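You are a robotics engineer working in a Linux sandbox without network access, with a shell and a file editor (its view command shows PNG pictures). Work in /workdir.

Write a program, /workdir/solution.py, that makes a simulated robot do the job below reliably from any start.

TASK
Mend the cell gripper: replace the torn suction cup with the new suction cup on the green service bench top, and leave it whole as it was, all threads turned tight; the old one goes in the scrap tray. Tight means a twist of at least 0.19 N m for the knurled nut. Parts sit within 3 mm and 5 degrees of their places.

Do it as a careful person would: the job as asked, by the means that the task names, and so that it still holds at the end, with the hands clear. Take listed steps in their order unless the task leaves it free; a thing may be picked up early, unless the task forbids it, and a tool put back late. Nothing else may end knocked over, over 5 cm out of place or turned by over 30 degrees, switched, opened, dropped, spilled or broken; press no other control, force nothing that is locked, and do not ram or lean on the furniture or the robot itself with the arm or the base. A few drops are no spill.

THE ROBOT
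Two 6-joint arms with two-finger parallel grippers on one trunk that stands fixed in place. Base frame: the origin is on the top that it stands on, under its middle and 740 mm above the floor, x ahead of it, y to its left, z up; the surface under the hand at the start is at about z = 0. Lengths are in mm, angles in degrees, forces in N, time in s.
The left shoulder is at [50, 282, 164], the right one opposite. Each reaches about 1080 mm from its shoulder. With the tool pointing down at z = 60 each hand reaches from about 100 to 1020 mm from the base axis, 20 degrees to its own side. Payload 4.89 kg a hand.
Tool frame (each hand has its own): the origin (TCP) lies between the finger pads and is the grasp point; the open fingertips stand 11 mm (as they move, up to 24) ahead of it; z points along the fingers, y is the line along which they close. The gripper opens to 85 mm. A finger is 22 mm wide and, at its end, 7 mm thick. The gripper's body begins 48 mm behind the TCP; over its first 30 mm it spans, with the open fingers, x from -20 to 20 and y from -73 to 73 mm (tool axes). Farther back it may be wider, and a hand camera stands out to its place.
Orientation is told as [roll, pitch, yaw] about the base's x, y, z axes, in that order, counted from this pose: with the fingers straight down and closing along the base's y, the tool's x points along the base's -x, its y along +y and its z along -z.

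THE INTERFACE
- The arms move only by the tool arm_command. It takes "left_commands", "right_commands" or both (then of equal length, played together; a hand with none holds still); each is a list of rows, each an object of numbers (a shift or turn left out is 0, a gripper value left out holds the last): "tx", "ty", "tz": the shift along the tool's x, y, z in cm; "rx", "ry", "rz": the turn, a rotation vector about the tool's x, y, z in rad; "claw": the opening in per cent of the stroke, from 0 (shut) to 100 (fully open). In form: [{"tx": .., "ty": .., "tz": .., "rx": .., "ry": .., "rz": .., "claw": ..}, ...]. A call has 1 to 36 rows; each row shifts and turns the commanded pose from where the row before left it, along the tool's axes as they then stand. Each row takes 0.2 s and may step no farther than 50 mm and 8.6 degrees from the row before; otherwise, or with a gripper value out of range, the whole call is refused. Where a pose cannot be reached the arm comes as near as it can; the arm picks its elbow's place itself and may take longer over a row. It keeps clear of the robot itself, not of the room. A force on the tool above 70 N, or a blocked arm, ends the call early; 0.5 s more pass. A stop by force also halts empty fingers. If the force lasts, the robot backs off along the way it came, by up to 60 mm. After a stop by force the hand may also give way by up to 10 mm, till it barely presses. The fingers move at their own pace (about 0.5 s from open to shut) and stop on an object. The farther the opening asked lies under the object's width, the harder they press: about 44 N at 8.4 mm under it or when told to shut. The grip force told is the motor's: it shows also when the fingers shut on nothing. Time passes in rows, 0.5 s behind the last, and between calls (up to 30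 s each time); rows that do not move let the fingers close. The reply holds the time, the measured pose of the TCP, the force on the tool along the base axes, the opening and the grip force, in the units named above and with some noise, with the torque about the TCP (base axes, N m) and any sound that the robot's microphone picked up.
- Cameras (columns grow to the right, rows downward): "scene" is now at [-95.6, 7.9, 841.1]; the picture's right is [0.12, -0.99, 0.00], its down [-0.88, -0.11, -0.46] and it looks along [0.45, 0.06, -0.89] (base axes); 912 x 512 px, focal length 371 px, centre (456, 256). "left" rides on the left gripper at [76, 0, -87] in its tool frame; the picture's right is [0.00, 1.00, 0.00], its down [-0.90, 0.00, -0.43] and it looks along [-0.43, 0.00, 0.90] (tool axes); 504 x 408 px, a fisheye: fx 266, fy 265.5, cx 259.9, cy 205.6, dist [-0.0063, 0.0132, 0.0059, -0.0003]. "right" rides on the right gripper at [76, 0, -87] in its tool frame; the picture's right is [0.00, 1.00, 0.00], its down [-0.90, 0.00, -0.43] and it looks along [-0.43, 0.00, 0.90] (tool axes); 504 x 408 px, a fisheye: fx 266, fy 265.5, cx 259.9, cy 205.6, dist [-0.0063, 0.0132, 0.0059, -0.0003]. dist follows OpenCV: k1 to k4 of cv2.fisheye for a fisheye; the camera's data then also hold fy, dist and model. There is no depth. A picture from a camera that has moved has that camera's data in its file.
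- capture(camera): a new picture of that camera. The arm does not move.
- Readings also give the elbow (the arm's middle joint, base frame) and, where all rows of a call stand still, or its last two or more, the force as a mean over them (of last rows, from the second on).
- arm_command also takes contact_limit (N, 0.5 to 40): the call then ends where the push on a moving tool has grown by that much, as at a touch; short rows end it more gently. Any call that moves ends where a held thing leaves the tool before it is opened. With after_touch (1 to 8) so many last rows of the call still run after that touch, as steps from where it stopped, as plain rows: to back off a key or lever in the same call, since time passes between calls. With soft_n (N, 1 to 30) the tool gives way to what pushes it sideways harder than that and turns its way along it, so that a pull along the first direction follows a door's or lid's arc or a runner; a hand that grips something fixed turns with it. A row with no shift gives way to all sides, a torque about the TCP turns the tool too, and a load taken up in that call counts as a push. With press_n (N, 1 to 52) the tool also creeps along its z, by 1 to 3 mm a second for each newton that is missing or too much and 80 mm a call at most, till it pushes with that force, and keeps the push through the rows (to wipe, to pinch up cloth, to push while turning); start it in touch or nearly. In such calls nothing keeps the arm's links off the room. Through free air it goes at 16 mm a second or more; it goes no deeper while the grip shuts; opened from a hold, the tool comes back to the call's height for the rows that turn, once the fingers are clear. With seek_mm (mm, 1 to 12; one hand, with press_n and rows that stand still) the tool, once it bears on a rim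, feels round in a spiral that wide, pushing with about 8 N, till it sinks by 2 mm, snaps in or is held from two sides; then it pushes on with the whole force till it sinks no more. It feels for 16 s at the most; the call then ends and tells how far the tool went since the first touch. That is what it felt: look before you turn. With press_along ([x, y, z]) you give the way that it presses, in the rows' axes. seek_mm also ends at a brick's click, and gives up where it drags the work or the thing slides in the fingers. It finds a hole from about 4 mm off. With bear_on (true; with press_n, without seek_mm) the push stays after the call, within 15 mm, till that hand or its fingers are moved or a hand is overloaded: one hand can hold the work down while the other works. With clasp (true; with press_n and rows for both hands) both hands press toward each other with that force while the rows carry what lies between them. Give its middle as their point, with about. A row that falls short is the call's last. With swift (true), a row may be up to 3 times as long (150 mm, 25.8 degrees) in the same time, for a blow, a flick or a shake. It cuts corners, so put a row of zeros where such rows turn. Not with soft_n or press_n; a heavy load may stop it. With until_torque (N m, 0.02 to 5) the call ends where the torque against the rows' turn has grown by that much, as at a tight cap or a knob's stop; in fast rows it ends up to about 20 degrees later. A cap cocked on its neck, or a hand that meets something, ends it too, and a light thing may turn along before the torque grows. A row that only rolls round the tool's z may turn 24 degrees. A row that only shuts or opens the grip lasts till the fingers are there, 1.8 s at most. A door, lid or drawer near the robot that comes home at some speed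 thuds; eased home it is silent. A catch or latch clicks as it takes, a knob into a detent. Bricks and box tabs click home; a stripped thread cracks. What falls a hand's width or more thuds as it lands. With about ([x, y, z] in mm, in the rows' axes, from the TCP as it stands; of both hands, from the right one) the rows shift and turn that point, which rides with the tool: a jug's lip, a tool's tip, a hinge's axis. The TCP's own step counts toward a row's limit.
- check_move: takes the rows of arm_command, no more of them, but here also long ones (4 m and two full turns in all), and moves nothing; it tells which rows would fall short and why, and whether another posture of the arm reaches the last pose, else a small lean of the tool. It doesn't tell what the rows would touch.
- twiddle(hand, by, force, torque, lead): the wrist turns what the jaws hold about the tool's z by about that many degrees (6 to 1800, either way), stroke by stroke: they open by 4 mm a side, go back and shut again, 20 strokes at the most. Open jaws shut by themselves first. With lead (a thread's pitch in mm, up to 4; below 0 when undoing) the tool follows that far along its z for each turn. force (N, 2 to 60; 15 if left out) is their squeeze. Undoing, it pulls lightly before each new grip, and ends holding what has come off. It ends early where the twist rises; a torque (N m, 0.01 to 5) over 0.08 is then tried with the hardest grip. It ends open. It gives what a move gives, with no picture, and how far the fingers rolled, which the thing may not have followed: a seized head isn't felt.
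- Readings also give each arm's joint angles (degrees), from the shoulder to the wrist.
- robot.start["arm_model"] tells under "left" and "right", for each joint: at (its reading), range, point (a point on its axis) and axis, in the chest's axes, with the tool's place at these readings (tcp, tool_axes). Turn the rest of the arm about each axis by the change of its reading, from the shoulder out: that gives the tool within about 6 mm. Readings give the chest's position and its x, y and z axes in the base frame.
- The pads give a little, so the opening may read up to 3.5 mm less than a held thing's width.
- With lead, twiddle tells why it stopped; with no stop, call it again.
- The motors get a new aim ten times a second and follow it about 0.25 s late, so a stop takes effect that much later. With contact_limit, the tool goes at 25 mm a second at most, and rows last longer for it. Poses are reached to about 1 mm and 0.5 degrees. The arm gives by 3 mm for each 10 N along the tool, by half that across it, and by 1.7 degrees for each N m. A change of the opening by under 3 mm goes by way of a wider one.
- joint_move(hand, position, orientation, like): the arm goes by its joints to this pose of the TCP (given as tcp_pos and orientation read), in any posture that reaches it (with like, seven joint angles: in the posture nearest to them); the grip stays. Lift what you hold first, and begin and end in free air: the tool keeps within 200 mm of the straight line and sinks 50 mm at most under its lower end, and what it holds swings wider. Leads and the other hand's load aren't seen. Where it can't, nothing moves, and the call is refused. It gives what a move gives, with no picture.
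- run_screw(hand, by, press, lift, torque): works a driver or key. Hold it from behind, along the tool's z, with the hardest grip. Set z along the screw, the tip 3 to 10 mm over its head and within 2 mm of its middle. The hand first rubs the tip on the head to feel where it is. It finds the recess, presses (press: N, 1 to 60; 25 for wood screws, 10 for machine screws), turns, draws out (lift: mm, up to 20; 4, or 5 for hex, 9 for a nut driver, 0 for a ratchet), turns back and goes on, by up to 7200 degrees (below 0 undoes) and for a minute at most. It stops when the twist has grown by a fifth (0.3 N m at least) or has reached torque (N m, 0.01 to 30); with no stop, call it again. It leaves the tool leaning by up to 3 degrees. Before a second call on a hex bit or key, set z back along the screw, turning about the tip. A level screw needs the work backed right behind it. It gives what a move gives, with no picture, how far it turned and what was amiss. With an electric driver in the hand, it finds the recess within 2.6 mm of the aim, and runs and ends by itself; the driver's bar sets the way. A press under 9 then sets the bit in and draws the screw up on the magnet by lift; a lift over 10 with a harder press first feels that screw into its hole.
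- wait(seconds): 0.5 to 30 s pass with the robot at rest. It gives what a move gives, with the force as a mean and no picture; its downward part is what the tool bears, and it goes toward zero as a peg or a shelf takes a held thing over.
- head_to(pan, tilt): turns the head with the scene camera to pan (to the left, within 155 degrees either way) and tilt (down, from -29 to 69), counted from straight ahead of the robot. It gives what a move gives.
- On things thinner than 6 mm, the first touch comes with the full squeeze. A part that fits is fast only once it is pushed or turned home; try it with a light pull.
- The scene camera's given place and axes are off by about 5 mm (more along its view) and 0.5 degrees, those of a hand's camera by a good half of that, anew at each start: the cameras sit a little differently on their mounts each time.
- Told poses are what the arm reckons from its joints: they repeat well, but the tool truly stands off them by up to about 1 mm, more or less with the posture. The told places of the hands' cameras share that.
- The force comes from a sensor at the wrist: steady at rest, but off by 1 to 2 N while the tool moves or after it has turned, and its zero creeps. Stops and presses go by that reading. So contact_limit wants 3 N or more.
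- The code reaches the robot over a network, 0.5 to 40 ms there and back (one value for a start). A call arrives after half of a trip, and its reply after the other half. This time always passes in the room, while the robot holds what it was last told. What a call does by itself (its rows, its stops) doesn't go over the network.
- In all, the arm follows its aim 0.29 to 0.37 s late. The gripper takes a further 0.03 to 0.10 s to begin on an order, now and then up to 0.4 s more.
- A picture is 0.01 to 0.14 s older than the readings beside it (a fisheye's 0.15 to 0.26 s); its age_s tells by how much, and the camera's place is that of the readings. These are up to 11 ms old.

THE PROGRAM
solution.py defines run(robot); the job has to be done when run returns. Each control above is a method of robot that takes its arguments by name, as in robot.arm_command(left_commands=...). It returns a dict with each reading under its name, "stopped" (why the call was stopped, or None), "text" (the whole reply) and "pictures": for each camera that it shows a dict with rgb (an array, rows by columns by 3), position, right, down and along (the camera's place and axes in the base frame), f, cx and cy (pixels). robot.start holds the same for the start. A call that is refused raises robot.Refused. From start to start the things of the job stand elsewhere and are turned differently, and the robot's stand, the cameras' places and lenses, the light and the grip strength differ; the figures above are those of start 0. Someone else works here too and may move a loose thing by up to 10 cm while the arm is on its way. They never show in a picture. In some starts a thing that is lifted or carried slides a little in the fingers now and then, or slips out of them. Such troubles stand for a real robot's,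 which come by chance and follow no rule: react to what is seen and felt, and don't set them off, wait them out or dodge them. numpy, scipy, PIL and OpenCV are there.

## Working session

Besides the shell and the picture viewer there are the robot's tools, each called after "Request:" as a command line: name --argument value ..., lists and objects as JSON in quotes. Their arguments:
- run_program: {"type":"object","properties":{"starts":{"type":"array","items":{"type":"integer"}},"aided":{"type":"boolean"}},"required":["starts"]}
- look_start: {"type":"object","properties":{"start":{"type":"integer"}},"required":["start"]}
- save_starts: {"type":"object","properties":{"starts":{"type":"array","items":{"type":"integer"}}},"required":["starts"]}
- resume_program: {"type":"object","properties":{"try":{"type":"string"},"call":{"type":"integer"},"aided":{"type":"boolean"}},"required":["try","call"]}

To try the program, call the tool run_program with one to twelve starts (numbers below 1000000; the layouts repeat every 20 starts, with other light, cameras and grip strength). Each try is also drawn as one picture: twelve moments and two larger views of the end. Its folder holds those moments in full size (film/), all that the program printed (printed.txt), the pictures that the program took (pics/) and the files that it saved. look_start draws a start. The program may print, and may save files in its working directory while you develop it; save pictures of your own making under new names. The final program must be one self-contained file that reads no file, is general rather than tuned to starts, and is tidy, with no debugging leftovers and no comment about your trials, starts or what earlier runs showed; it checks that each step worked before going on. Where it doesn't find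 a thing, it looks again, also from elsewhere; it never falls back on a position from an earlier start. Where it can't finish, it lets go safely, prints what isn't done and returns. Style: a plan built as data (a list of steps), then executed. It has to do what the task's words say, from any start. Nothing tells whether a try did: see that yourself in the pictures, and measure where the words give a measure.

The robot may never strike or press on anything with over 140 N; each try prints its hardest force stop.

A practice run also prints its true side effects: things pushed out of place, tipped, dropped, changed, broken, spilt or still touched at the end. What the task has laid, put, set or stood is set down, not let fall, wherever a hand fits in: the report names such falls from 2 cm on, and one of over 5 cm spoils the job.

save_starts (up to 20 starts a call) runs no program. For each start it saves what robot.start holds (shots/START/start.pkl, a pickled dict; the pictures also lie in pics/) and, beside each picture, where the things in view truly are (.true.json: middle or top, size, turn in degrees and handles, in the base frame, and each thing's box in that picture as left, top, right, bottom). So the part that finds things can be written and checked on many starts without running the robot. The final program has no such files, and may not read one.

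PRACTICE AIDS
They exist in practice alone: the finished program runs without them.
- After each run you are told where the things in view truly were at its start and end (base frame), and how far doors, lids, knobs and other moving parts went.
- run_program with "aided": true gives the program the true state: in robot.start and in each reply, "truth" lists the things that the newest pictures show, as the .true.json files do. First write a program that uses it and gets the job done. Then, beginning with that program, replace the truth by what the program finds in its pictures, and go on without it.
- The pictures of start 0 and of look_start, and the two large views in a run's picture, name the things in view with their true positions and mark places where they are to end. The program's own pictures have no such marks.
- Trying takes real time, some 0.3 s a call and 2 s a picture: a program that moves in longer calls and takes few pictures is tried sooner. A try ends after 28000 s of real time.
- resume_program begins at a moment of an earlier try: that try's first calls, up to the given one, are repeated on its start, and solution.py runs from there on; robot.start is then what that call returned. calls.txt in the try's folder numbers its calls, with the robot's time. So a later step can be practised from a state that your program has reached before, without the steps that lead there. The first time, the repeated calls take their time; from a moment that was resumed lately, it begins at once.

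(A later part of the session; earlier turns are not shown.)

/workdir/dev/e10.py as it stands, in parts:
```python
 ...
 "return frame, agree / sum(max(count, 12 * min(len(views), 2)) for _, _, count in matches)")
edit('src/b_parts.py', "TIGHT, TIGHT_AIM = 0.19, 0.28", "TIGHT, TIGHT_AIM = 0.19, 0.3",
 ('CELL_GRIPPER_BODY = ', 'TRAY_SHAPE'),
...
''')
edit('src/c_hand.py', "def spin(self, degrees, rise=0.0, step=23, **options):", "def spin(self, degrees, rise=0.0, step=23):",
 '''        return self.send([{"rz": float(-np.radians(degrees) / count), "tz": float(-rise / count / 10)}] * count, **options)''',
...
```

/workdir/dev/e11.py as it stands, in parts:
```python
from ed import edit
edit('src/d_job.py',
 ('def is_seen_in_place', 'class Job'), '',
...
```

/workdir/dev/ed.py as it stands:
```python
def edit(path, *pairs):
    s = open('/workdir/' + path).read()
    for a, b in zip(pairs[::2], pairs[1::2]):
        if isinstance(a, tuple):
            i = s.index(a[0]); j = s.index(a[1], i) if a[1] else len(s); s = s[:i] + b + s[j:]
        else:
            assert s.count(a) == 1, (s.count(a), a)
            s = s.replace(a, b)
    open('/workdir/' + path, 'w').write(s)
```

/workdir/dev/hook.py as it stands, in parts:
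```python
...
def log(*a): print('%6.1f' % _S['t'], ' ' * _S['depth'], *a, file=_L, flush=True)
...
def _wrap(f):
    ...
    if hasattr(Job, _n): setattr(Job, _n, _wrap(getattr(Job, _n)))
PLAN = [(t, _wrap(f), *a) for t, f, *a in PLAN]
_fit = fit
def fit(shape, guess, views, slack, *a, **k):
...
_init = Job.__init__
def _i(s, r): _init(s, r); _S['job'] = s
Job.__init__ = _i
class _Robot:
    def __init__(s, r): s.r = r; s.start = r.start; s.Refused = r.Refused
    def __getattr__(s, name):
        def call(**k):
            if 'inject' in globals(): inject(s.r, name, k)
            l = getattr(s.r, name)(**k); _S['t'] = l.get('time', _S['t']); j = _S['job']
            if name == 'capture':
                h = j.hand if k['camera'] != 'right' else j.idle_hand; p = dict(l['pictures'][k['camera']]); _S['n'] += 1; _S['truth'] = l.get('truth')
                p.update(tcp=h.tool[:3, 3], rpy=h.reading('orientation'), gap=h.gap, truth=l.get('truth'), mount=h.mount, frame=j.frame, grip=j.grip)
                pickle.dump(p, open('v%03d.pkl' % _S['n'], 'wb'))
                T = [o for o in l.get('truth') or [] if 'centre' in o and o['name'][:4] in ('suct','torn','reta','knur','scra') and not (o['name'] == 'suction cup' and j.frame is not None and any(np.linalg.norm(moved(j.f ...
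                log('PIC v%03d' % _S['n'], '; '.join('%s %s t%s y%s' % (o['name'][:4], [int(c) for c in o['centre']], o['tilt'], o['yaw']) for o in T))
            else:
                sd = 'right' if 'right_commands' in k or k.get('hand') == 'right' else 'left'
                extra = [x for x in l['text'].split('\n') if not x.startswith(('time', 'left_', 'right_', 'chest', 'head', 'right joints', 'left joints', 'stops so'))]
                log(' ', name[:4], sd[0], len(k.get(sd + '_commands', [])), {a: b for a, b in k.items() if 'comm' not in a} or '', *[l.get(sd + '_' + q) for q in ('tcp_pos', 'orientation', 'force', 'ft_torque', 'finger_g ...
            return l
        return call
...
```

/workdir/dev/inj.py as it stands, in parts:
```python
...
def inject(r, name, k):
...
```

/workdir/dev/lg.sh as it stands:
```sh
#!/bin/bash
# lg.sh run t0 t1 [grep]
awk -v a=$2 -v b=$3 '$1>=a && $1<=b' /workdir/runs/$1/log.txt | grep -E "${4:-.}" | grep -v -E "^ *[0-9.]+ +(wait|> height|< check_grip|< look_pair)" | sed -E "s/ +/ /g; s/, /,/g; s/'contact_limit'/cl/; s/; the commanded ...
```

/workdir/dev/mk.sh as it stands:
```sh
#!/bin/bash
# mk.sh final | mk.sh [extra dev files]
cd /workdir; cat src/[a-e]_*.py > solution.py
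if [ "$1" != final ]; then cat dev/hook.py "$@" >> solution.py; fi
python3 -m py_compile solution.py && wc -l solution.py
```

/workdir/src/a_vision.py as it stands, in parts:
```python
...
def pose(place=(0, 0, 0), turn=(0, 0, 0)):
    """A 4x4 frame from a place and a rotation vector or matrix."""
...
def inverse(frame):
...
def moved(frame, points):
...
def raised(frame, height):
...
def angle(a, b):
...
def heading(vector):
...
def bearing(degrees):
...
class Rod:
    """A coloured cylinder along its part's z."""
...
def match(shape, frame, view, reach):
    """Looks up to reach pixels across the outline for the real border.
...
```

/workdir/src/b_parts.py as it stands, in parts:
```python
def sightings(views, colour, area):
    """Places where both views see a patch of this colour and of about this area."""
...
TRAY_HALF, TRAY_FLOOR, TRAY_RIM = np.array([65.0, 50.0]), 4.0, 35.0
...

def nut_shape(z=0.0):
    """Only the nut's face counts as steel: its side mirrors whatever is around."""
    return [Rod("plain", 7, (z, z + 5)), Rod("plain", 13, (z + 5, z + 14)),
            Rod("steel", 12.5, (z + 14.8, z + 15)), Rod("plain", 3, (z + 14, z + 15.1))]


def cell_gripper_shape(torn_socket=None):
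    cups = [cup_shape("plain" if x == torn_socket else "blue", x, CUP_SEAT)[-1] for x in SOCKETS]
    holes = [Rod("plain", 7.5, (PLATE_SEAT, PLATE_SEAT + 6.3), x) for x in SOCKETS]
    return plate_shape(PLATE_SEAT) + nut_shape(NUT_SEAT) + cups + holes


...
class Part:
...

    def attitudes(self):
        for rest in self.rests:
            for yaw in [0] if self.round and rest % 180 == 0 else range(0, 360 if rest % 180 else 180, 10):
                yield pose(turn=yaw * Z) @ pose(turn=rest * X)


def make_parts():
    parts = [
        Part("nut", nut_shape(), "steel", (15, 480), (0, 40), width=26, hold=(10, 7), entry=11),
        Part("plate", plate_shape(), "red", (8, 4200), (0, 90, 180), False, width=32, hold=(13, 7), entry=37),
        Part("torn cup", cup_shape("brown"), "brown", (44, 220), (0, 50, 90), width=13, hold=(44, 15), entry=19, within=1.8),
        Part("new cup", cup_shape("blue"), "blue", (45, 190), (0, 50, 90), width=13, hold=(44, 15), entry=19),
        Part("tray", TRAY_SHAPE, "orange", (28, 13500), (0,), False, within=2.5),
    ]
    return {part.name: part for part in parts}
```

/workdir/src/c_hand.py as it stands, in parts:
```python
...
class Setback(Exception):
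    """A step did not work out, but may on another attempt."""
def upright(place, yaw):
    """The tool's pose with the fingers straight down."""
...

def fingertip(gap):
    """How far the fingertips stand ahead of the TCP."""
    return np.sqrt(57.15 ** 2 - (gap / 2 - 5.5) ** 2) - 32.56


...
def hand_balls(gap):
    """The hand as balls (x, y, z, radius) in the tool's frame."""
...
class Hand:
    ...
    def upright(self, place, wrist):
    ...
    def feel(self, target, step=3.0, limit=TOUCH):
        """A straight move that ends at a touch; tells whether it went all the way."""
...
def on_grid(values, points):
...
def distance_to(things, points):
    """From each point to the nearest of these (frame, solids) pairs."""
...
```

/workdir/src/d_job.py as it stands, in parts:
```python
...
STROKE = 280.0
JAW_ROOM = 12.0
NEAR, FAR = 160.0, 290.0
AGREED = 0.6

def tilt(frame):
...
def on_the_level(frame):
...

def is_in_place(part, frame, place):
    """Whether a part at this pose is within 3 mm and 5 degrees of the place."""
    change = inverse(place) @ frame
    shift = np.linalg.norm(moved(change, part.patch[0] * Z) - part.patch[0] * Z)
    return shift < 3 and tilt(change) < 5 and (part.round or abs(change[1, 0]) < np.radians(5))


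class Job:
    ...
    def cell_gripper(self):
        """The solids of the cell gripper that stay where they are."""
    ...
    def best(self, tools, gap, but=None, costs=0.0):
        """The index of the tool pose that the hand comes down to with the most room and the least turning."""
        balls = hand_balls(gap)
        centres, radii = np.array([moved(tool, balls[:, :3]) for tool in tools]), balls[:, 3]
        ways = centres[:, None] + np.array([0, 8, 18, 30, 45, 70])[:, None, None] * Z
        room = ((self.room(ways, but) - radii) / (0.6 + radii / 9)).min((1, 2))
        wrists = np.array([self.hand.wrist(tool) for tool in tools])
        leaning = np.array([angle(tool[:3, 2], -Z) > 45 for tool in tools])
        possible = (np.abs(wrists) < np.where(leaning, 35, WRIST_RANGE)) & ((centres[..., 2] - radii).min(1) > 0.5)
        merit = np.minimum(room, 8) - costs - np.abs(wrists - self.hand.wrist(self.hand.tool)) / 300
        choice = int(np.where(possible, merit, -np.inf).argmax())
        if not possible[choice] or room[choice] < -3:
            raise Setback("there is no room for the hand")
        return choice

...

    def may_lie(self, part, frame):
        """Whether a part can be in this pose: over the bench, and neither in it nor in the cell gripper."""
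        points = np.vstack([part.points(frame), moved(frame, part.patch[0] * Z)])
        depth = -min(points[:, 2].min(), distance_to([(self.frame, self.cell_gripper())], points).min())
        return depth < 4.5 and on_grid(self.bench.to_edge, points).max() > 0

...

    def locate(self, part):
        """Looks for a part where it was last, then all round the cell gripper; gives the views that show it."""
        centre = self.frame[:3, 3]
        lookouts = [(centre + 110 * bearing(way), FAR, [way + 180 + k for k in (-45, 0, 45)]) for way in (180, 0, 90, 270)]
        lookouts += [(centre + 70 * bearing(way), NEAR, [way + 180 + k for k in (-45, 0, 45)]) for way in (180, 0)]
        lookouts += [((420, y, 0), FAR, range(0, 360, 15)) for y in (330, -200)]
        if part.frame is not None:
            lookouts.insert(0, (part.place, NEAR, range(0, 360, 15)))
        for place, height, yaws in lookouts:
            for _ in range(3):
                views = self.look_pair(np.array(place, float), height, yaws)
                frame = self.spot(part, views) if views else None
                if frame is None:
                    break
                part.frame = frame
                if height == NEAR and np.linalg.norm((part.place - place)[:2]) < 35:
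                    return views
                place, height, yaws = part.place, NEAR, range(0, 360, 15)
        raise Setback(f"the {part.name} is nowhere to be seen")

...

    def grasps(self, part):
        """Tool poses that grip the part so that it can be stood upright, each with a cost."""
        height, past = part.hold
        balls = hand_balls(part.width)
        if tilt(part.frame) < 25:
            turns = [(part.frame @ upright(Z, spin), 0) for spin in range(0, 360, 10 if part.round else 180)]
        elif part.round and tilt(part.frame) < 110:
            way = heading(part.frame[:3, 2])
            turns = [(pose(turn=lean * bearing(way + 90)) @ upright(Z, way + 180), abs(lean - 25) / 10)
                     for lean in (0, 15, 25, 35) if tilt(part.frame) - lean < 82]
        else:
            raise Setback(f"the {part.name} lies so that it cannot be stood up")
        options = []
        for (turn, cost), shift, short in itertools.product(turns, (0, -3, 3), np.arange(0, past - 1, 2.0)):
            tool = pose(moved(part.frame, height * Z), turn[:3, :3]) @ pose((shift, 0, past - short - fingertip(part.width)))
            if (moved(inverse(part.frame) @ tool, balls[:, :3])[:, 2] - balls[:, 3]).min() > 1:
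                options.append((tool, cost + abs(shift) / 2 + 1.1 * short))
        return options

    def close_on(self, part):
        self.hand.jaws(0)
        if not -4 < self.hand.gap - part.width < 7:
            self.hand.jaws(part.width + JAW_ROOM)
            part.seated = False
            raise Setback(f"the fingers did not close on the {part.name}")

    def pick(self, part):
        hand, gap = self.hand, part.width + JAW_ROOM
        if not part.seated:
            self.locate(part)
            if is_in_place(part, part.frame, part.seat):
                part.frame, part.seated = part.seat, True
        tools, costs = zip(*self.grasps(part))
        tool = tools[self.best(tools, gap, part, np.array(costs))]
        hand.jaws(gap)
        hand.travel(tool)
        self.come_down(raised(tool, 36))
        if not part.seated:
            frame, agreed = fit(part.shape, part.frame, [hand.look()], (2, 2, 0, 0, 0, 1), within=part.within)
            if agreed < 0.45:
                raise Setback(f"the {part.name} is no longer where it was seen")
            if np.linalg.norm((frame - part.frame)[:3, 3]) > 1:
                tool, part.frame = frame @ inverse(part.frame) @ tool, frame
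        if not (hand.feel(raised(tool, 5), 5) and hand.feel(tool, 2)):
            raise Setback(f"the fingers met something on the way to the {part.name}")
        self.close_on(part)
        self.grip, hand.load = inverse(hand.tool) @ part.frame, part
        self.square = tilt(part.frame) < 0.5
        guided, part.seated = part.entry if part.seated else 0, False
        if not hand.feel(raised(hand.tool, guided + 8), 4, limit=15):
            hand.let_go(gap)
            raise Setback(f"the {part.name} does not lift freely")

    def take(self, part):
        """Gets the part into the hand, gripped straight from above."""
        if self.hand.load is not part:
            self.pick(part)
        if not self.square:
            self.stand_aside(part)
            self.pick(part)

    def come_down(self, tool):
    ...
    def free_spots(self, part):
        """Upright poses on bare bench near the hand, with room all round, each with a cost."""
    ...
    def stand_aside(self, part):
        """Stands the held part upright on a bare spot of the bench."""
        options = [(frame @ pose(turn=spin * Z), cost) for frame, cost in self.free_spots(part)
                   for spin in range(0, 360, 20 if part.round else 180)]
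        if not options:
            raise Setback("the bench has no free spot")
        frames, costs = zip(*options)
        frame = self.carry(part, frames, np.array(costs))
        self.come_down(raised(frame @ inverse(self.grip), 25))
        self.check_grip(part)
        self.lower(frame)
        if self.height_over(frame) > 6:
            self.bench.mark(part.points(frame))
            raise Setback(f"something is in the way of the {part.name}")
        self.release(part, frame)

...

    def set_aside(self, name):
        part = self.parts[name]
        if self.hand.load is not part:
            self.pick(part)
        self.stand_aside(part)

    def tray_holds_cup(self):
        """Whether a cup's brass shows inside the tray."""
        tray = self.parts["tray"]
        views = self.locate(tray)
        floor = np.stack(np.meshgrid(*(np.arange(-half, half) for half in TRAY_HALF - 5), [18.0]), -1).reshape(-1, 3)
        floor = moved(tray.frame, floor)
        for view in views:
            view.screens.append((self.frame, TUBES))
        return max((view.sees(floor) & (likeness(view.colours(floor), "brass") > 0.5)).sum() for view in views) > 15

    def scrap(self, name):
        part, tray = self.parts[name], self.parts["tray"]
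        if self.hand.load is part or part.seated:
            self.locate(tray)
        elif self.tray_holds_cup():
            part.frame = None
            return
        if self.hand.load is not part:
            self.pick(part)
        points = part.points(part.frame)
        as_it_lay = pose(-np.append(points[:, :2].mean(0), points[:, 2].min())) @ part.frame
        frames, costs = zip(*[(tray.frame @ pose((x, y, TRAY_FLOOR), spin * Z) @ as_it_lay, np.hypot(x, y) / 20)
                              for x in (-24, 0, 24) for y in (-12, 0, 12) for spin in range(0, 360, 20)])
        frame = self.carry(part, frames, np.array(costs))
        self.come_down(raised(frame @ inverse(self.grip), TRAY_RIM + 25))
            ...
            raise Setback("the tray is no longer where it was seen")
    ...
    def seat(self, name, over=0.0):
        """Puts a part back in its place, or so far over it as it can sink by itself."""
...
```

```bash
cd /workdir; dev/lg.sh 013_start18 128 215 "arm_|PIC|< spot|!!|GRIP|height" | sed -E 's/suct[^;]*; reta[^;]*;//; s/; torn.*//' | cut -c1-150; python3 dev/sheet.py /tmp/o.png 1.2 3 runs/013_start18/v0{53,54,59,65,66,67}.pkl
```

```text
 128.5 a 13 [368.0,-27.5,141.8] [-0.3,0.0,98.9] [-4.5,-9.8,0.0] [1.49,-0.81,0.01] 26.1 42.3 
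 129.5 a 1 [367.1,-27.1,141.5] [-0.3,0.0,99.0] [-8.1,-9.1,0.0] [1.51,-0.9,0.02] 38.9 0.0 
 132.6 a 12 [367.2,-27.3,141.4] [0.0,0.0,-163.4] [-0.2,0.0,-1.2] [0.03,-0.04,-0.02] 38.9 0.1 
 133.4 a 1 [366.9,-27.5,140.6] [0.0,0.0,-163.1] [-0.5,0.2,-0.5] [-0.01,-0.07,-0.01] 38.9 0.1 
 134.4 a 1 [367.8,-28.7,140.8] [0.2,0.0,-163.2] [-1.7,-2.3,0.0] [-0.12,-0.09,-0.03] 25.7 42.5 
 137.2 a 11 [367.7,-27.8,141.5] [-0.5,0.2,80.8] [-4.8,-9.7,-0.4] [1.36,-0.88,0.02] 25.7 42.6 
 139.0 a 6 {cl: 6.0} [367.7,-27.8,145.9] [-0.4,0.2,80.5] [0.1,0.0,-0.8] [0.0,0.03,-0.01] 25.7 42.8 
 141.2 a 8 {cl: 10} [367.5,-27.6,161.6] [-0.4,0.2,81.0] [-0.6,0.2,-0.3] [-0.04,-0.09,-0.01] 25.7 42.5 
 142.4 a 2 [367.4,-27.6,189.8] [-0.4,0.2,81.0] [0.0,-0.2,-0.8] [0.05,0.02,0.0] 25.7 43.1 
 144.4 a 7 [239.7,-27.9,189.9] [-0.1,0.1,60.8] [0.7,1.0,0.0] [-0.15,0.09,0.0] 25.7 43.0 
 145.4 a 2 [241.1,-28.3,165.0] [-0.6,0.0,60.8] [0.2,0.5,0.0] [-0.1,0.01,0.01] 25.7 42.6 
 148.9 a 6 {cl: 10} [240.9,-28.6,98.0] [-0.6,0.0,60.8] [0.0,0.5,-0.7] [-0.06,-0.02,-0.02] 0.0 34.4 ['stopped in row 5 : the held thing left the tool
 148.9 !! stand_aside Setback('the nut slipped out of the fingers')
 148.9 !! set_aside Setback('the nut slipped out of the fingers')
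 150.1 a 3 [240.4,-28.2,189.6] [-0.6,0.0,60.8] [-0.3,-0.2,-0.6] [0.03,-0.06,-0.04] 0.0 34.5 
 151.5 a 1 [240.4,-28.3,189.4] [-0.6,0.0,60.8] [-0.4,0.3,-0.6] [-0.03,-0.07,-0.04] 85.1 0.2 
 152.6 a 2 [301.3,-5.5,190.7] [0.2,0.0,59.8] [-0.4,0.1,-0.4] [-0.03,-0.08,-0.02] 85.1 0.1 
 153.5 a 1 [300.3,-5.6,159.6] [0.2,-0.1,60.3] [0.1,0.0,-0.2] [0.01,0.02,-0.01] 85.1 0.0 
 154.5 PIC v012  knur [241,-30,8] t0 y-73.0
 155.6 a 2 [231.4,34.7,159.8] [-0.6,0.3,59.8] [0.1,0.1,-0.1] [0.01,0.0,0.0] 85.1 0.1 
 156.6 PIC v013  knur [241,-30,8] t0 y-73.0
 156.6 < spot <[240.8 -28.3 0. ] tilt 0.0 yaw 4.0>
 158.3 a 1 [231.4,34.6,159.7] [-0.4,0.2,59.8] [0.2,0.1,-0.4] [0.0,0.0,0.0] 38.0 0.0 
 159.1 a 1 [231.3,35.2,189.5] [-0.5,0.3,59.8] [0.2,0.4,-0.5] [-0.05,0.02,-0.03] 38.0 0.1 
 160.1 a 2 [240.7,-29.5,189.9] [0.5,-0.3,54.0] [0.5,0.5,-0.3] [-0.08,0.07,-0.02] 38.0 0.2 
 160.9 a 1 [241.3,-27.6,165.0] [-0.2,0.0,54.0] [-0.3,0.6,0.2] [-0.09,-0.05,0.0] 38.0 0.1 
 165.6 a 6 {cl: 10} [241.5,-28.3,63.5] [-0.2,0.0,54.0] [0.5,0.2,-0.1] [-0.03,0.06,0.0] 38.0 0.1 
 166.6 PIC v014  knur [241,-30,8] t0 y-73.0
 168.7 a 7 {cl: 6.0} [240.4,-28.7,31.7] [0.2,0.2,54.0] [-0.3,-0.1,0.2] [0.03,-0.04,0.01] 38.0 0.1 
 169.9 a 3 {cl: 6.0} [240.1,-28.3,26.5] [-0.2,0.0,54.5] [-0.1,-0.3,-0.1] [0.02,-0.01,0.0] 38.0 0.0 
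 170.9 a 1 [240.0,-28.0,27.3] [-0.2,0.0,54.0] [-0.3,-0.1,-0.4] [0.0,-0.04,-0.01] 25.7 42.9 
 171.9 a 2 {cl: 15} [240.1,-28.4,35.4] [-0.2,0.0,54.0] [0.4,0.1,-0.8] [-0.01,0.04,-0.02] 25.7 42.1 
 171.9 GRIP <[-0.3 -0.7 27.3] tilt 179.8 yaw -130.0>
 174.0 a 8 [240.5,-28.7,141.2] [-0.3,0.0,54.0] [0.2,-0.1,0.6] [0.0,0.03,-0.01] 0.0 34.2 ['stopped in row 8 : the held thing left the tool
 174.0 !! carry Setback('the nut slipped out of the fingers')
 174.0 !! stand_aside Setback('the nut slipped out of the fingers')
 174.0 !! set_aside Setback('the nut slipped out of the fingers')
 175.0 a 2 [239.9,-27.8,190.2] [-0.3,0.0,54.0] [0.2,0.0,-0.2] [0.01,0.03,-0.04] 0.0 34.3 
 176.2 a 1 [239.8,-27.8,190.1] [-0.2,0.0,54.0] [0.7,0.0,-0.6] [0.0,0.11,-0.04] 85.1 0.0 
 177.2 a 2 [300.0,-5.0,190.2] [-0.1,0.2,59.9] [-0.7,-0.6,0.1] [0.08,-0.09,0.0] 85.1 0.1 
 178.0 a 1 [300.4,-5.5,160.0] [-0.2,0.0,59.9] [0.2,-0.1,0.3] [0.03,0.05,0.0] 85.1 0.1 
 179.0 PIC v015  knur [220,17,8] t180 y136.0
 180.1 a 2 [230.7,34.0,159.4] [0.0,-0.1,60.3] [0.3,-0.6,-0.2] [0.11,0.06,-0.01] 85.1 0.0 
 181.1 PIC v016  knur [220,17,8] t180 y136.0
 182.8 a 1 [230.5,34.0,189.7] [0.1,-0.1,60.3] [0.2,0.0,-0.8] [0.02,0.05,-0.02] 85.1 0.1 
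 184.2 a 4 [321.5,-20.8,290.3] [0.1,-0.1,44.9] [0.2,0.3,0.0] [-0.07,0.02,-0.02] 85.1 0.0 
 185.1 a 1 [320.7,-20.3,290.3] [0.0,-0.1,44.9] [0.5,0.7,0.0] [-0.11,0.05,-0.03] 85.1 0.0 
 186.1 PIC v017  knur [220,17,8] t180 y136.0
 187.1 a 2 [264.4,36.0,289.2] [-0.2,0.0,44.9] [0.8,-0.1,0.2] [0.03,0.11,-0.01] 85.1 0.1 
 188.1 PIC v018  knur [220,17,8] t180 y136.0
 190.8 a 9 [264.5,35.6,289.2] [0.1,-0.1,-140.3] [5.9,6.6,-0.8] [-1.1,0.63,-0.04] 85.1 0.0 
 192.2 a 4 [414.8,-35.1,290.1] [-0.2,0.1,-135.0] [5.5,7.2,-1.0] [-1.18,0.57,-0.05] 85.1 0.2 
 193.0 a 1 [413.6,-34.5,289.9] [0.1,0.2,-135.0] [6.0,6.9,-0.4] [-1.15,0.65,-0.05] 85.1 0.1 
 194.0 PIC v019  knur [220,17,8] t180 y136.0
 195.0 a 2 [469.8,-90.8,290.4] [-0.1,-0.3,-135.0] [5.6,7.4,-0.6] [-1.23,0.61,-0.03] 85.1 0.1 
 196.0 PIC v020  knur [220,17,8] t180 y136.0
 196.0 < spot <[220.9 22.3 -2.1] tilt 11.6 yaw 4.2>
 199.4 a 8 [158.6,28.6,190.5] [0.1,0.0,-149.9] [6.1,7.3,-0.1] [-1.19,0.66,-0.05] 85.1 0.0 
 200.2 a 1 [159.0,29.3,160.1] [0.0,-0.1,-149.9] [6.6,7.2,-0.3] [-1.19,0.72,-0.03] 85.1 0.0 
 201.2 PIC v021  knur [220,17,8] t180 y136.0
 202.2 a 2 [198.9,-40.0,159.4] [-0.5,0.3,-149.9] [5.9,7.3,-0.1] [-1.21,0.66,-0.04] 85.1 0.1 
 203.2 PIC v022  knur [220,17,8] t180 y136.0
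 204.4 a 1 [198.6,-39.6,190.2] [-0.2,0.3,-149.9] [6.4,6.9,-1.0] [-1.13,0.71,-0.05] 85.1 0.1 
 206.0 a 5 [305.0,74.5,289.5] [0.1,-0.1,-135.3] [5.6,7.3,-0.8] [-1.2,0.57,-0.04] 85.1 0.1 
 206.8 a 1 [303.8,74.5,289.8] [0.0,0.1,-134.8] [6.1,7.4,-0.5] [-1.2,0.66,-0.03] 85.1 0.1 
 207.8 PIC v023  knur [220,17,8] t180 y136.0
 208.8 a 2 [360.3,18.7,289.6] [-0.5,-0.1,-135.4] [6.1,7.2,-0.7] [-1.21,0.66,-0.02] 85.1 0.0 
 209.8 PIC v024  knur [220,17,8] t180 y136.0
 212.6 a 9 [360.2,18.9,290.0] [0.1,0.0,52.2] [0.4,0.3,0.1] [-0.03,0.06,-0.01] 85.1 0.0 
 214.0 a 4 [430.3,-130.8,289.2] [0.5,0.0,44.7] [0.1,0.3,0.0] [-0.07,0.01,-0.01] 85.1 0.0 
 214.8 a 1 [431.3,-130.5,290.1] [-0.3,0.2,45.2] [0.1,0.0,0.2] [0.0,0.01,-0.02] 85.1 0.1 
```

View /tmp/o.png

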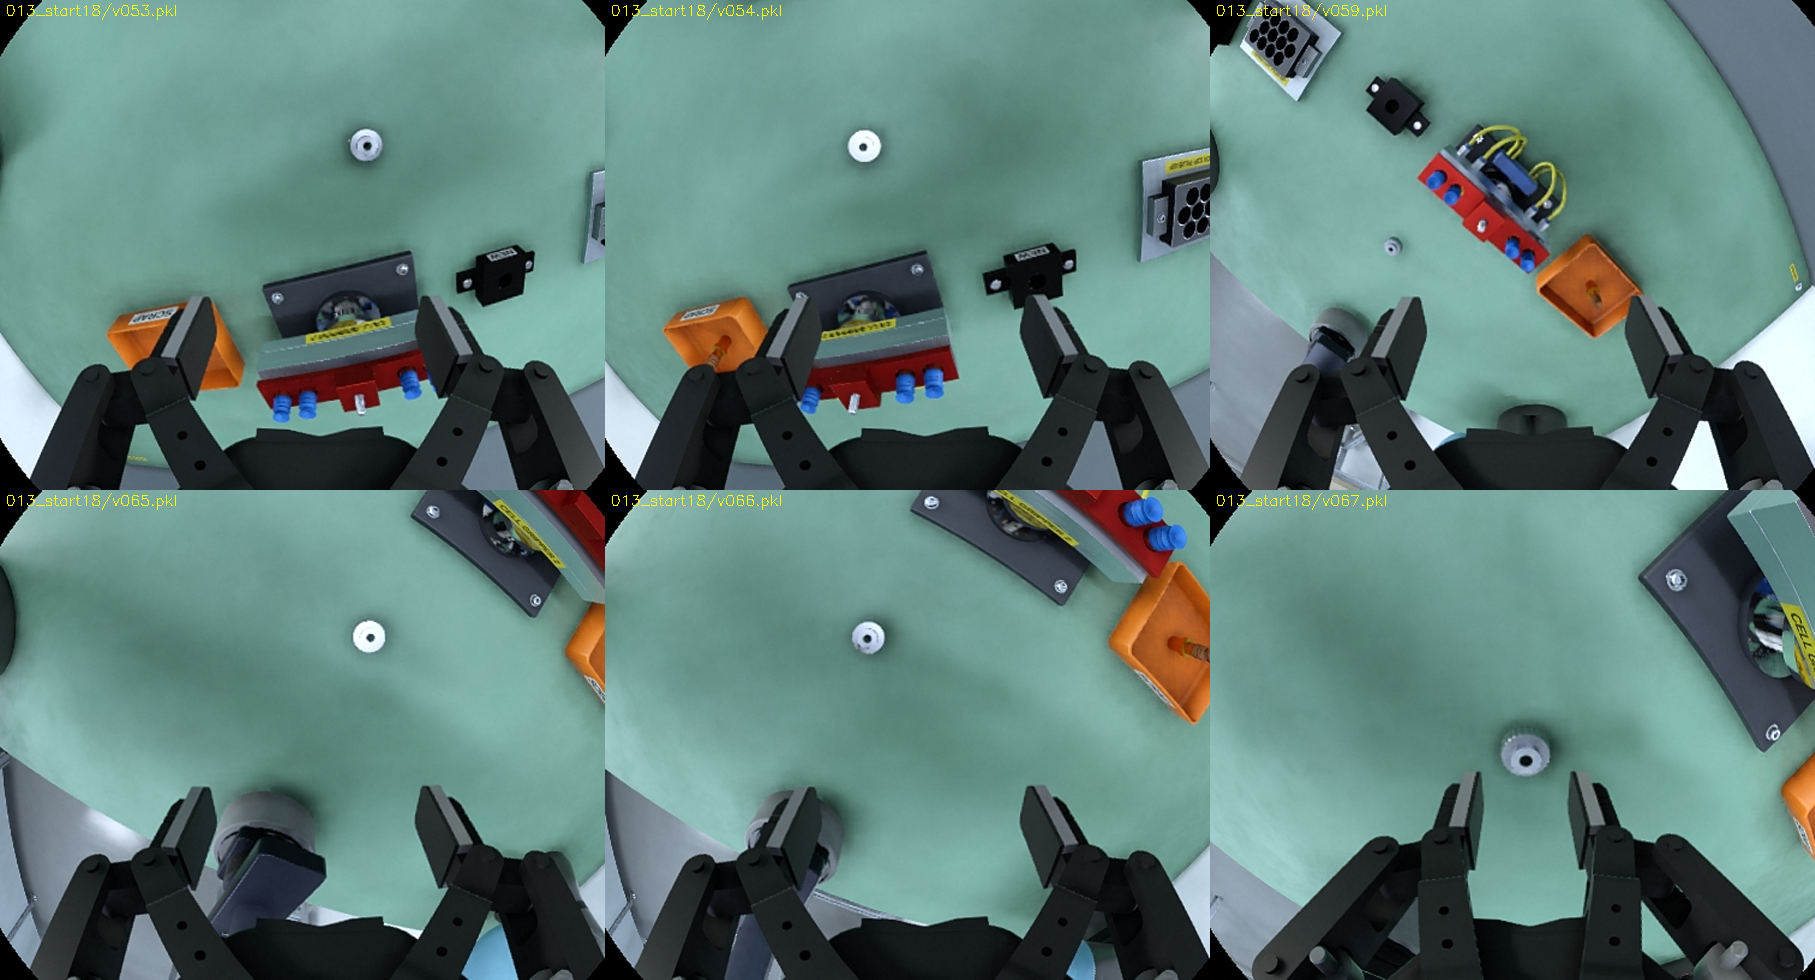

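```bash
cd /workdir; cat > dev/e12.py <<'E'
from ed import edit
edit('src/b_parts.py',
 ('def nut_shape', 'def cell_gripper_shape'),
'''def nut_shape(z=0.0):
    """Only the two faces of the nut's rim count as steel: its side mirrors whatever is around."""
    return [Rod("plain", 7, (z, z + 5)), Rod("steel", 12.5, (z + 5, z + 5.2)), Rod("plain", 13, (z + 6, z + 14)),
            Rod("steel", 12.5, (z + 14.8, z + 15)), Rod("plain", 3, (z + 14, z + 15.1))]


''',
 ('    def attitudes', 'def make_parts'),
'''    def grounded(self, frame):
        """The pose with this attitude in which the part rests on z = 0, over the origin."""
        points = self.points(frame)
        return pose(-np.append(points[:, :2].mean(0), points[:, 2].min())) @ frame

    def attitudes(self, rest):
        yaws = [0] if self.round and rest % 180 == 0 else range(0, 360 if rest % 180 else 180, 10)
        return [pose(turn=yaw * Z) @ pose(turn=rest * X) for yaw in yaws]


''',
 '(15, 480), (0, 40)', '(15, 480), (0, 40, 90, 180)')
edit('src/d_job.py',
 '.min(1) > 0.5)', '.min(1) > 1.5)',
 ('    def may_lie', '    def locate'),
'''    def afloat(self, part, frame):
        """How far a part in this pose is from anything that it could rest on; below 0 where it cuts into that."""
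        points = np.vstack([part.points(frame), moved(frame, part.patch[0] * Z)])
        points = points[np.linalg.norm((points - self.parts["new cup"].seat[:3, 3])[:, :2], axis=1) > 8]
        things = [(other.frame, other.shape) for other in self.parts.values() if other.seated and other is not part]
        return min(points[:, 2].min(), distance_to([(self.frame, self.cell_gripper()), *things], points).min())

    def spot(self, part, views):
        """The part's pose as a pair of views shows it, or None."""
        slack = (6, 6, 0, 0, 0, 8) if part.rests == (0,) else (6, 6, 8, 12, 12, 8)
        last = self.frame if part.frame is None else part.frame
        found = []
        for place, rest in itertools.product(sightings(views, part.colour, part.patch[1]), part.rests):
            for guess in guesses(part, place, rest, views)[:2]:
                frame, agreed = fit(part.shape, guess, views, slack, within=part.within)
                afloat, away = self.afloat(part, frame), np.linalg.norm((frame - last)[:3, 3])
                if agreed > AGREED and afloat > -4.5 and on_grid(self.bench.to_edge, place[None]) > 0:
                    found.append((agreed - min(abs(afloat), 5) / 25 - away / 1000, agreed, frame))
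        if not found:
            return None
        _, agreed, frame = max(found, key=lambda entry: entry[0])
        lowest = part.points(frame)[:, 2].min()
        if abs(lowest) > 3:
            return frame
        if tilt(frame) < 15:
            level, agreed_level = fit(part.shape, on_the_level(frame), views, (3, 3, 0.2, 0, 0, 3), within=part.within)
            if agreed_level > agreed - 0.08:
                return level
        return raised(frame, -lowest)

''',
 'def is_in_place(', '''def guesses(part, place, rest, views):
    """The poses of a part that rests this way up with its patch at this place, the likeliest first."""
    ray = place - (views[0].camera + views[1].camera)[:3, 3] / 2
    frames = []
    for attitude in part.attitudes(rest):
        frame = pose(place - moved(attitude, part.patch[0] * Z)) @ attitude
        lowest = part.points(frame)[:, 2].min()
        frames.append(pose(-ray * lowest / ray[2]) @ frame if lowest < part.patch[1] ** 0.5 / 4 else frame)

    def share_found(frame):
        matches = [match(part.shape, frame, view, 5) for view in views]
        return sum(len(points) for points, _, _ in matches) / max(sum(count for _, _, count in matches), 24)

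    return sorted(frames, key=share_found, reverse=True)


def is_in_place(''',
 ('    def grasps(', '    def close_on'),
'''    def grasps(self, part):
        """Tool poses that grip the part so that it can be stood up, or else rolled on its side; each with a cost."""
        height, past = part.hold
        balls = hand_balls(part.width)
        upside_down = tilt(part.frame) > 112
        if tilt(part.frame) < 25:
            turns = [(part.frame @ upright(Z, spin), 0) for spin in range(0, 360, 10 if part.round else 180)]
        elif not part.round:
            raise Setback(f"the {part.name} lies so that it cannot be stood up")
        elif upside_down:
            turns = [(leaning(way, 15), 0) for way in range(0, 360, 15)]
        else:
            turns = [(leaning(heading(part.frame[:3, 2]), lean), abs(lean - 25) / 10)
                     for lean in (0, 15, 25, 35, 42) if tilt(part.frame) - lean < STEEPEST]
        options = []
        for (turn, cost), shift, short in itertools.product(turns, (0, -3, 3), np.arange(0, past, 2.0)):
            tool = pose(moved(part.frame, height * Z), turn[:3, :3]) @ pose((shift, 0, past - short - fingertip(part.width)))
            over_foot = (moved(inverse(part.frame) @ tool, balls[:, :3])[:, 2] - balls[:, 3]).min()
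            if upside_down or over_foot > 2:
                options.append((tool, cost + abs(shift) / 2 + 1.1 * short))
        return options

''',
 '''    def pick(self, part):
        hand, gap = self.hand, part.width + JAW_ROOM
        if not part.seated:
''', '''    def pick(self, part, look=True):
        hand, gap, look = self.hand, part.width + JAW_ROOM, look and not part.seated
        if look:
''',
 '''        if not part.seated:
            frame, agreed''', '''        if look:
            frame, agreed''',
 '''        if not (hand.feel(raised(tool, 5), 5) and hand.feel(tool, 2)):
''', '''        if not (hand.feel(raised(tool, 5), 5) and hand.feel(tool, 2)) and hand.tool[2, 3] > tool[2, 3] + 2:
''',
 '''        if not self.square:
            self.stand_aside(part)
            self.pick(part)
''', '''        for _ in range(3):
            if not self.square:
                self.stand_aside(part)
                self.pick(part, look=tilt(part.frame) < 45)
''',
 ('        """Stands the held part upright on a bare', '        if not options'),
'''        """Stands the held part on a bare spot of the bench, or lays it as near to upright as the hand can lean."""
        rest = pose()
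        if angle(self.grip[:3, 2], -Z) > STEEPEST + 1:
            rest = part.grounded(leaning(0, 2 - STEEPEST) @ self.grip)
        options = [(frame @ pose(turn=spin * Z) @ rest, cost) for frame, cost in self.free_spots(part)
                   for spin in range(0, 360, 20 if part.round else 180)]
''',
 'JAW_ROOM = 12.0\n', 'JAW_ROOM = 12.0\nSTEEPEST = 72.0\n',
 "        leaning = np.array([angle(tool[:3, 2], -Z) > 45 for tool in tools])\n        possible = (np.abs(wrists) < np.where(leaning,",
 "        steep = np.array([angle(tool[:3, 2], -Z) > 45 for tool in tools])\n        possible = (np.abs(wrists) < np.where(steep,",
 ('    def set_aside(', '    def tray_holds_cup'),
'''    def set_aside(self, name):
        """Takes a part off to the bench; one that has got there by slipping may stay where it is."""
        part = self.parts[name]
        if self.hand.load is not part:
            if not part.seated:
                self.locate(part)
                if part.points(part.frame)[:, 2].max() < TRAY_RIM:
                    return
            self.pick(part)
        self.stand_aside(part)

''',
 '''        points = part.points(part.frame)
        as_it_lay = pose(-np.append(points[:, :2].mean(0), points[:, 2].min())) @ part.frame
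''', '''        as_it_lay = part.grounded(part.frame)
''')
edit('src/c_hand.py', 'def fingertip(gap):', '''def leaning(way, lean):
    """The tool's attitude with its camera on this side, leant by so much toward that side."""
    return pose(turn=lean * bearing(way + 90)) @ upright((0, 0, 0), way + 180)


def fingertip(gap):''')
edit('dev/hook.py', "PLAN = [(t, _wrap(f), *a) for t, f, *a in PLAN]", '''def _saving(f, n):
    @functools.wraps(f)
    def g(j, *a):
        rs = j.robot; j.robot = j.hand.robot = j.idle_hand.robot = None
        import copy, io
        class P(pickle.Pickler):
            def reducer_override(s, o):
                return (eval, ('__import__("builtins")._G[%r]' % o.__name__,)) if isinstance(o, type) and o in (Job, Hand, Part, Box, Rod, View, Bench) else NotImplemented
        if n > 3: P(open('job%d.pkl' % _S['calls'], 'wb')).dump((n, j))
        j.robot = j.hand.robot = j.idle_hand.robot = rs; log('SAVED', _S['calls'], f.__name__, *a)
        return f(j, *a)
    return g
import builtins; builtins._G = globals(); _S['calls'] = 0
PLAN = [(t, _saving(_wrap(f), n), *a) for n, (t, f, *a) in enumerate(PLAN)]''',
 "            if 'inject' in globals(): inject(s.r, name, k)\n", "            if 'inject' in globals(): inject(_Count(s.r), name, k)\n            _S['calls'] += 1\n",
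 "class _Robot:", '''class _Count:
    def __init__(s, r): s.r = r; s.start = r.start
    def __getattr__(s, name): _S['calls'] += 1; return getattr(s.r, name)
class _Robot:''',
 "def _i(s, r): _init(s, r); _S['job'] = s", '''def _i(s, r):
    _S['job'] = s
    if 'RESUME' not in globals(): return _init(s, r)
    import base64, zlib
    n, j = pickle.loads(zlib.decompress(base64.b64decode(RESUME[1]))); s.__dict__ = j.__dict__; _S['calls'] = RESUME[0]; del PLAN[:n]
    s.robot = s.hand.robot = s.idle_hand.robot = r
    for name, new in make_parts().items():
        for k, v in new.__dict__.items():
            if k not in ('seat', 'frame', 'seated'): setattr(s.parts[name], k, v)''',
 "        if n > 3: P(", "        if n > 3: j.survey = []\n        if n > 3: P(")
E
cd dev && python3 e12.py && cd .. && cat > dev/rs.sh <<'E'
#!/bin/bash
# rs.sh run call [extra]  : build for resume_program
cd /workdir; python3 -c "
import base64,zlib
print('RESUME = ($2, %r)' % base64.b64encode(zlib.compress(open('runs/$1/job$2.pkl','rb').read())))" > /tmp/resume.py; shift; shift; dev/mk.sh /tmp/resume.py "$@"
E
chmod +x dev/rs.sh; dev/mk.sh; head -3 runs/013_start18/calls.txt | cut -c1-150
```

```text
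1292 solution.py
1 2.0 s arm_command
2 3.5 s arm_command
3 4.5 s wait
```

Request:
run_program --starts '[18]' --aided true

```text
start 18: the program ran to its end; ended at 549 s after 436 calls; force stops 0; side effects: none; picture: runs/014_start18/film.png
truly, at the start (base frame, mm): suction cup middle [368.0, 9.0, 90.0], turned -90.0 degrees; suction cup middle [368.0, 30.0, 90.0], turned -90.0 degrees; suction cup middle [236.0, 108.0, 26.0], turned 47.0 degrees; suction cup middle [368.0, -87.0, 90.0], turned -90.0 degrees; retaining plate middle [368.0, -29.0, 98.0], turned -90.0 degrees; knurled nut middle [368.0, -29.0, 115.0], turned -90.0 degrees; torn suction cup middle [368.0, -67.0, 90.0], turned -90.0 degrees; grip scrap top [368.0, -219.0, 4.0], turned -90.0 degrees; scrap tray middle [368.0, -219.0, 18.0], turned -90.0 degrees
truly, at the end (base frame, mm): suction cup middle [368.0, 9.0, 90.0], turned -90.0 degrees; suction cup middle [368.0, 30.0, 90.0], turned -90.0 degrees; suction cup middle [368.0, -67.0, 90.0], turned 22.0 degrees; suction cup middle [368.0, -87.0, 90.0], turned -90.0 degrees; retaining plate middle [368.0, -29.0, 98.0], turned -90.0 degrees; knurled nut middle [368.0, -29.0, 115.0], turned -115.0 degrees; torn suction cup middle [368.0, -220.0, 30.0], turned -91.0 degrees; grip scrap top [368.0, -219.0, 4.0], turned -90.0 degrees; scrap tray middle [368.0, -219.0, 18.0], turned -90.0 degrees
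seat the new cup: the new cup slipped out of the fingers
The cell gripper is mended.
```

```bash
cd /workdir; python3 dev/rep.py 014 | cut -c1-400; grep -E "SAVED" runs/014_start18/log.txt | tr -s ' ' | tr '\n' ';'; echo; t=$(grep -m1 '!!' runs/014_start18/log.txt | awk '{print $1}'); dev/lg.sh 014_start18 $(echo "$t-6"|bc) $(echo "$t+12"|bc) "arm_|PIC|< spot|!!|GRIP|height" | sed -E 's/; reta.*//' | cut -c1-150; dev/mk.sh dev/inj.py
```

```text
014_start18 258.9 !! carry Setback('the new cup slipped out of the fingers') h15.0 300.6 seek END 549.4 tw 0.065 0.31 pics 41
 0.0 SAVED 0 clear_idle_hand; 2.0 SAVED 1 find_cell_gripper; 4.5 SAVED 4 measure_cell_gripper; 25.5 SAVED 28 map_bench; 51.0 SAVED 51 unscrew nut; 140.9 SAVED 98 set_aside nut; 158.2 SAVED 109 set_aside plate; 188.9 SAVED 129 scrap torn cup; 233.8 SAVED 167 seat new cup; 258.9 SAVED 187 seat new cup; 312.0 SAVED 228 seat plate; 361.4 SAVED 267 start_nut nut; 406.7 SAVED 306 tighten nut; 540.0 SAVED 425 inspect nut plate new cup; 547.3 SAVED 434 withdraw;
1319 solution.pybash: bc: command not found
bash: bc: command not found
awk: cmd. line:1: spot|!!|GRIP|height
awk: cmd. line:1:      ^ syntax error
```

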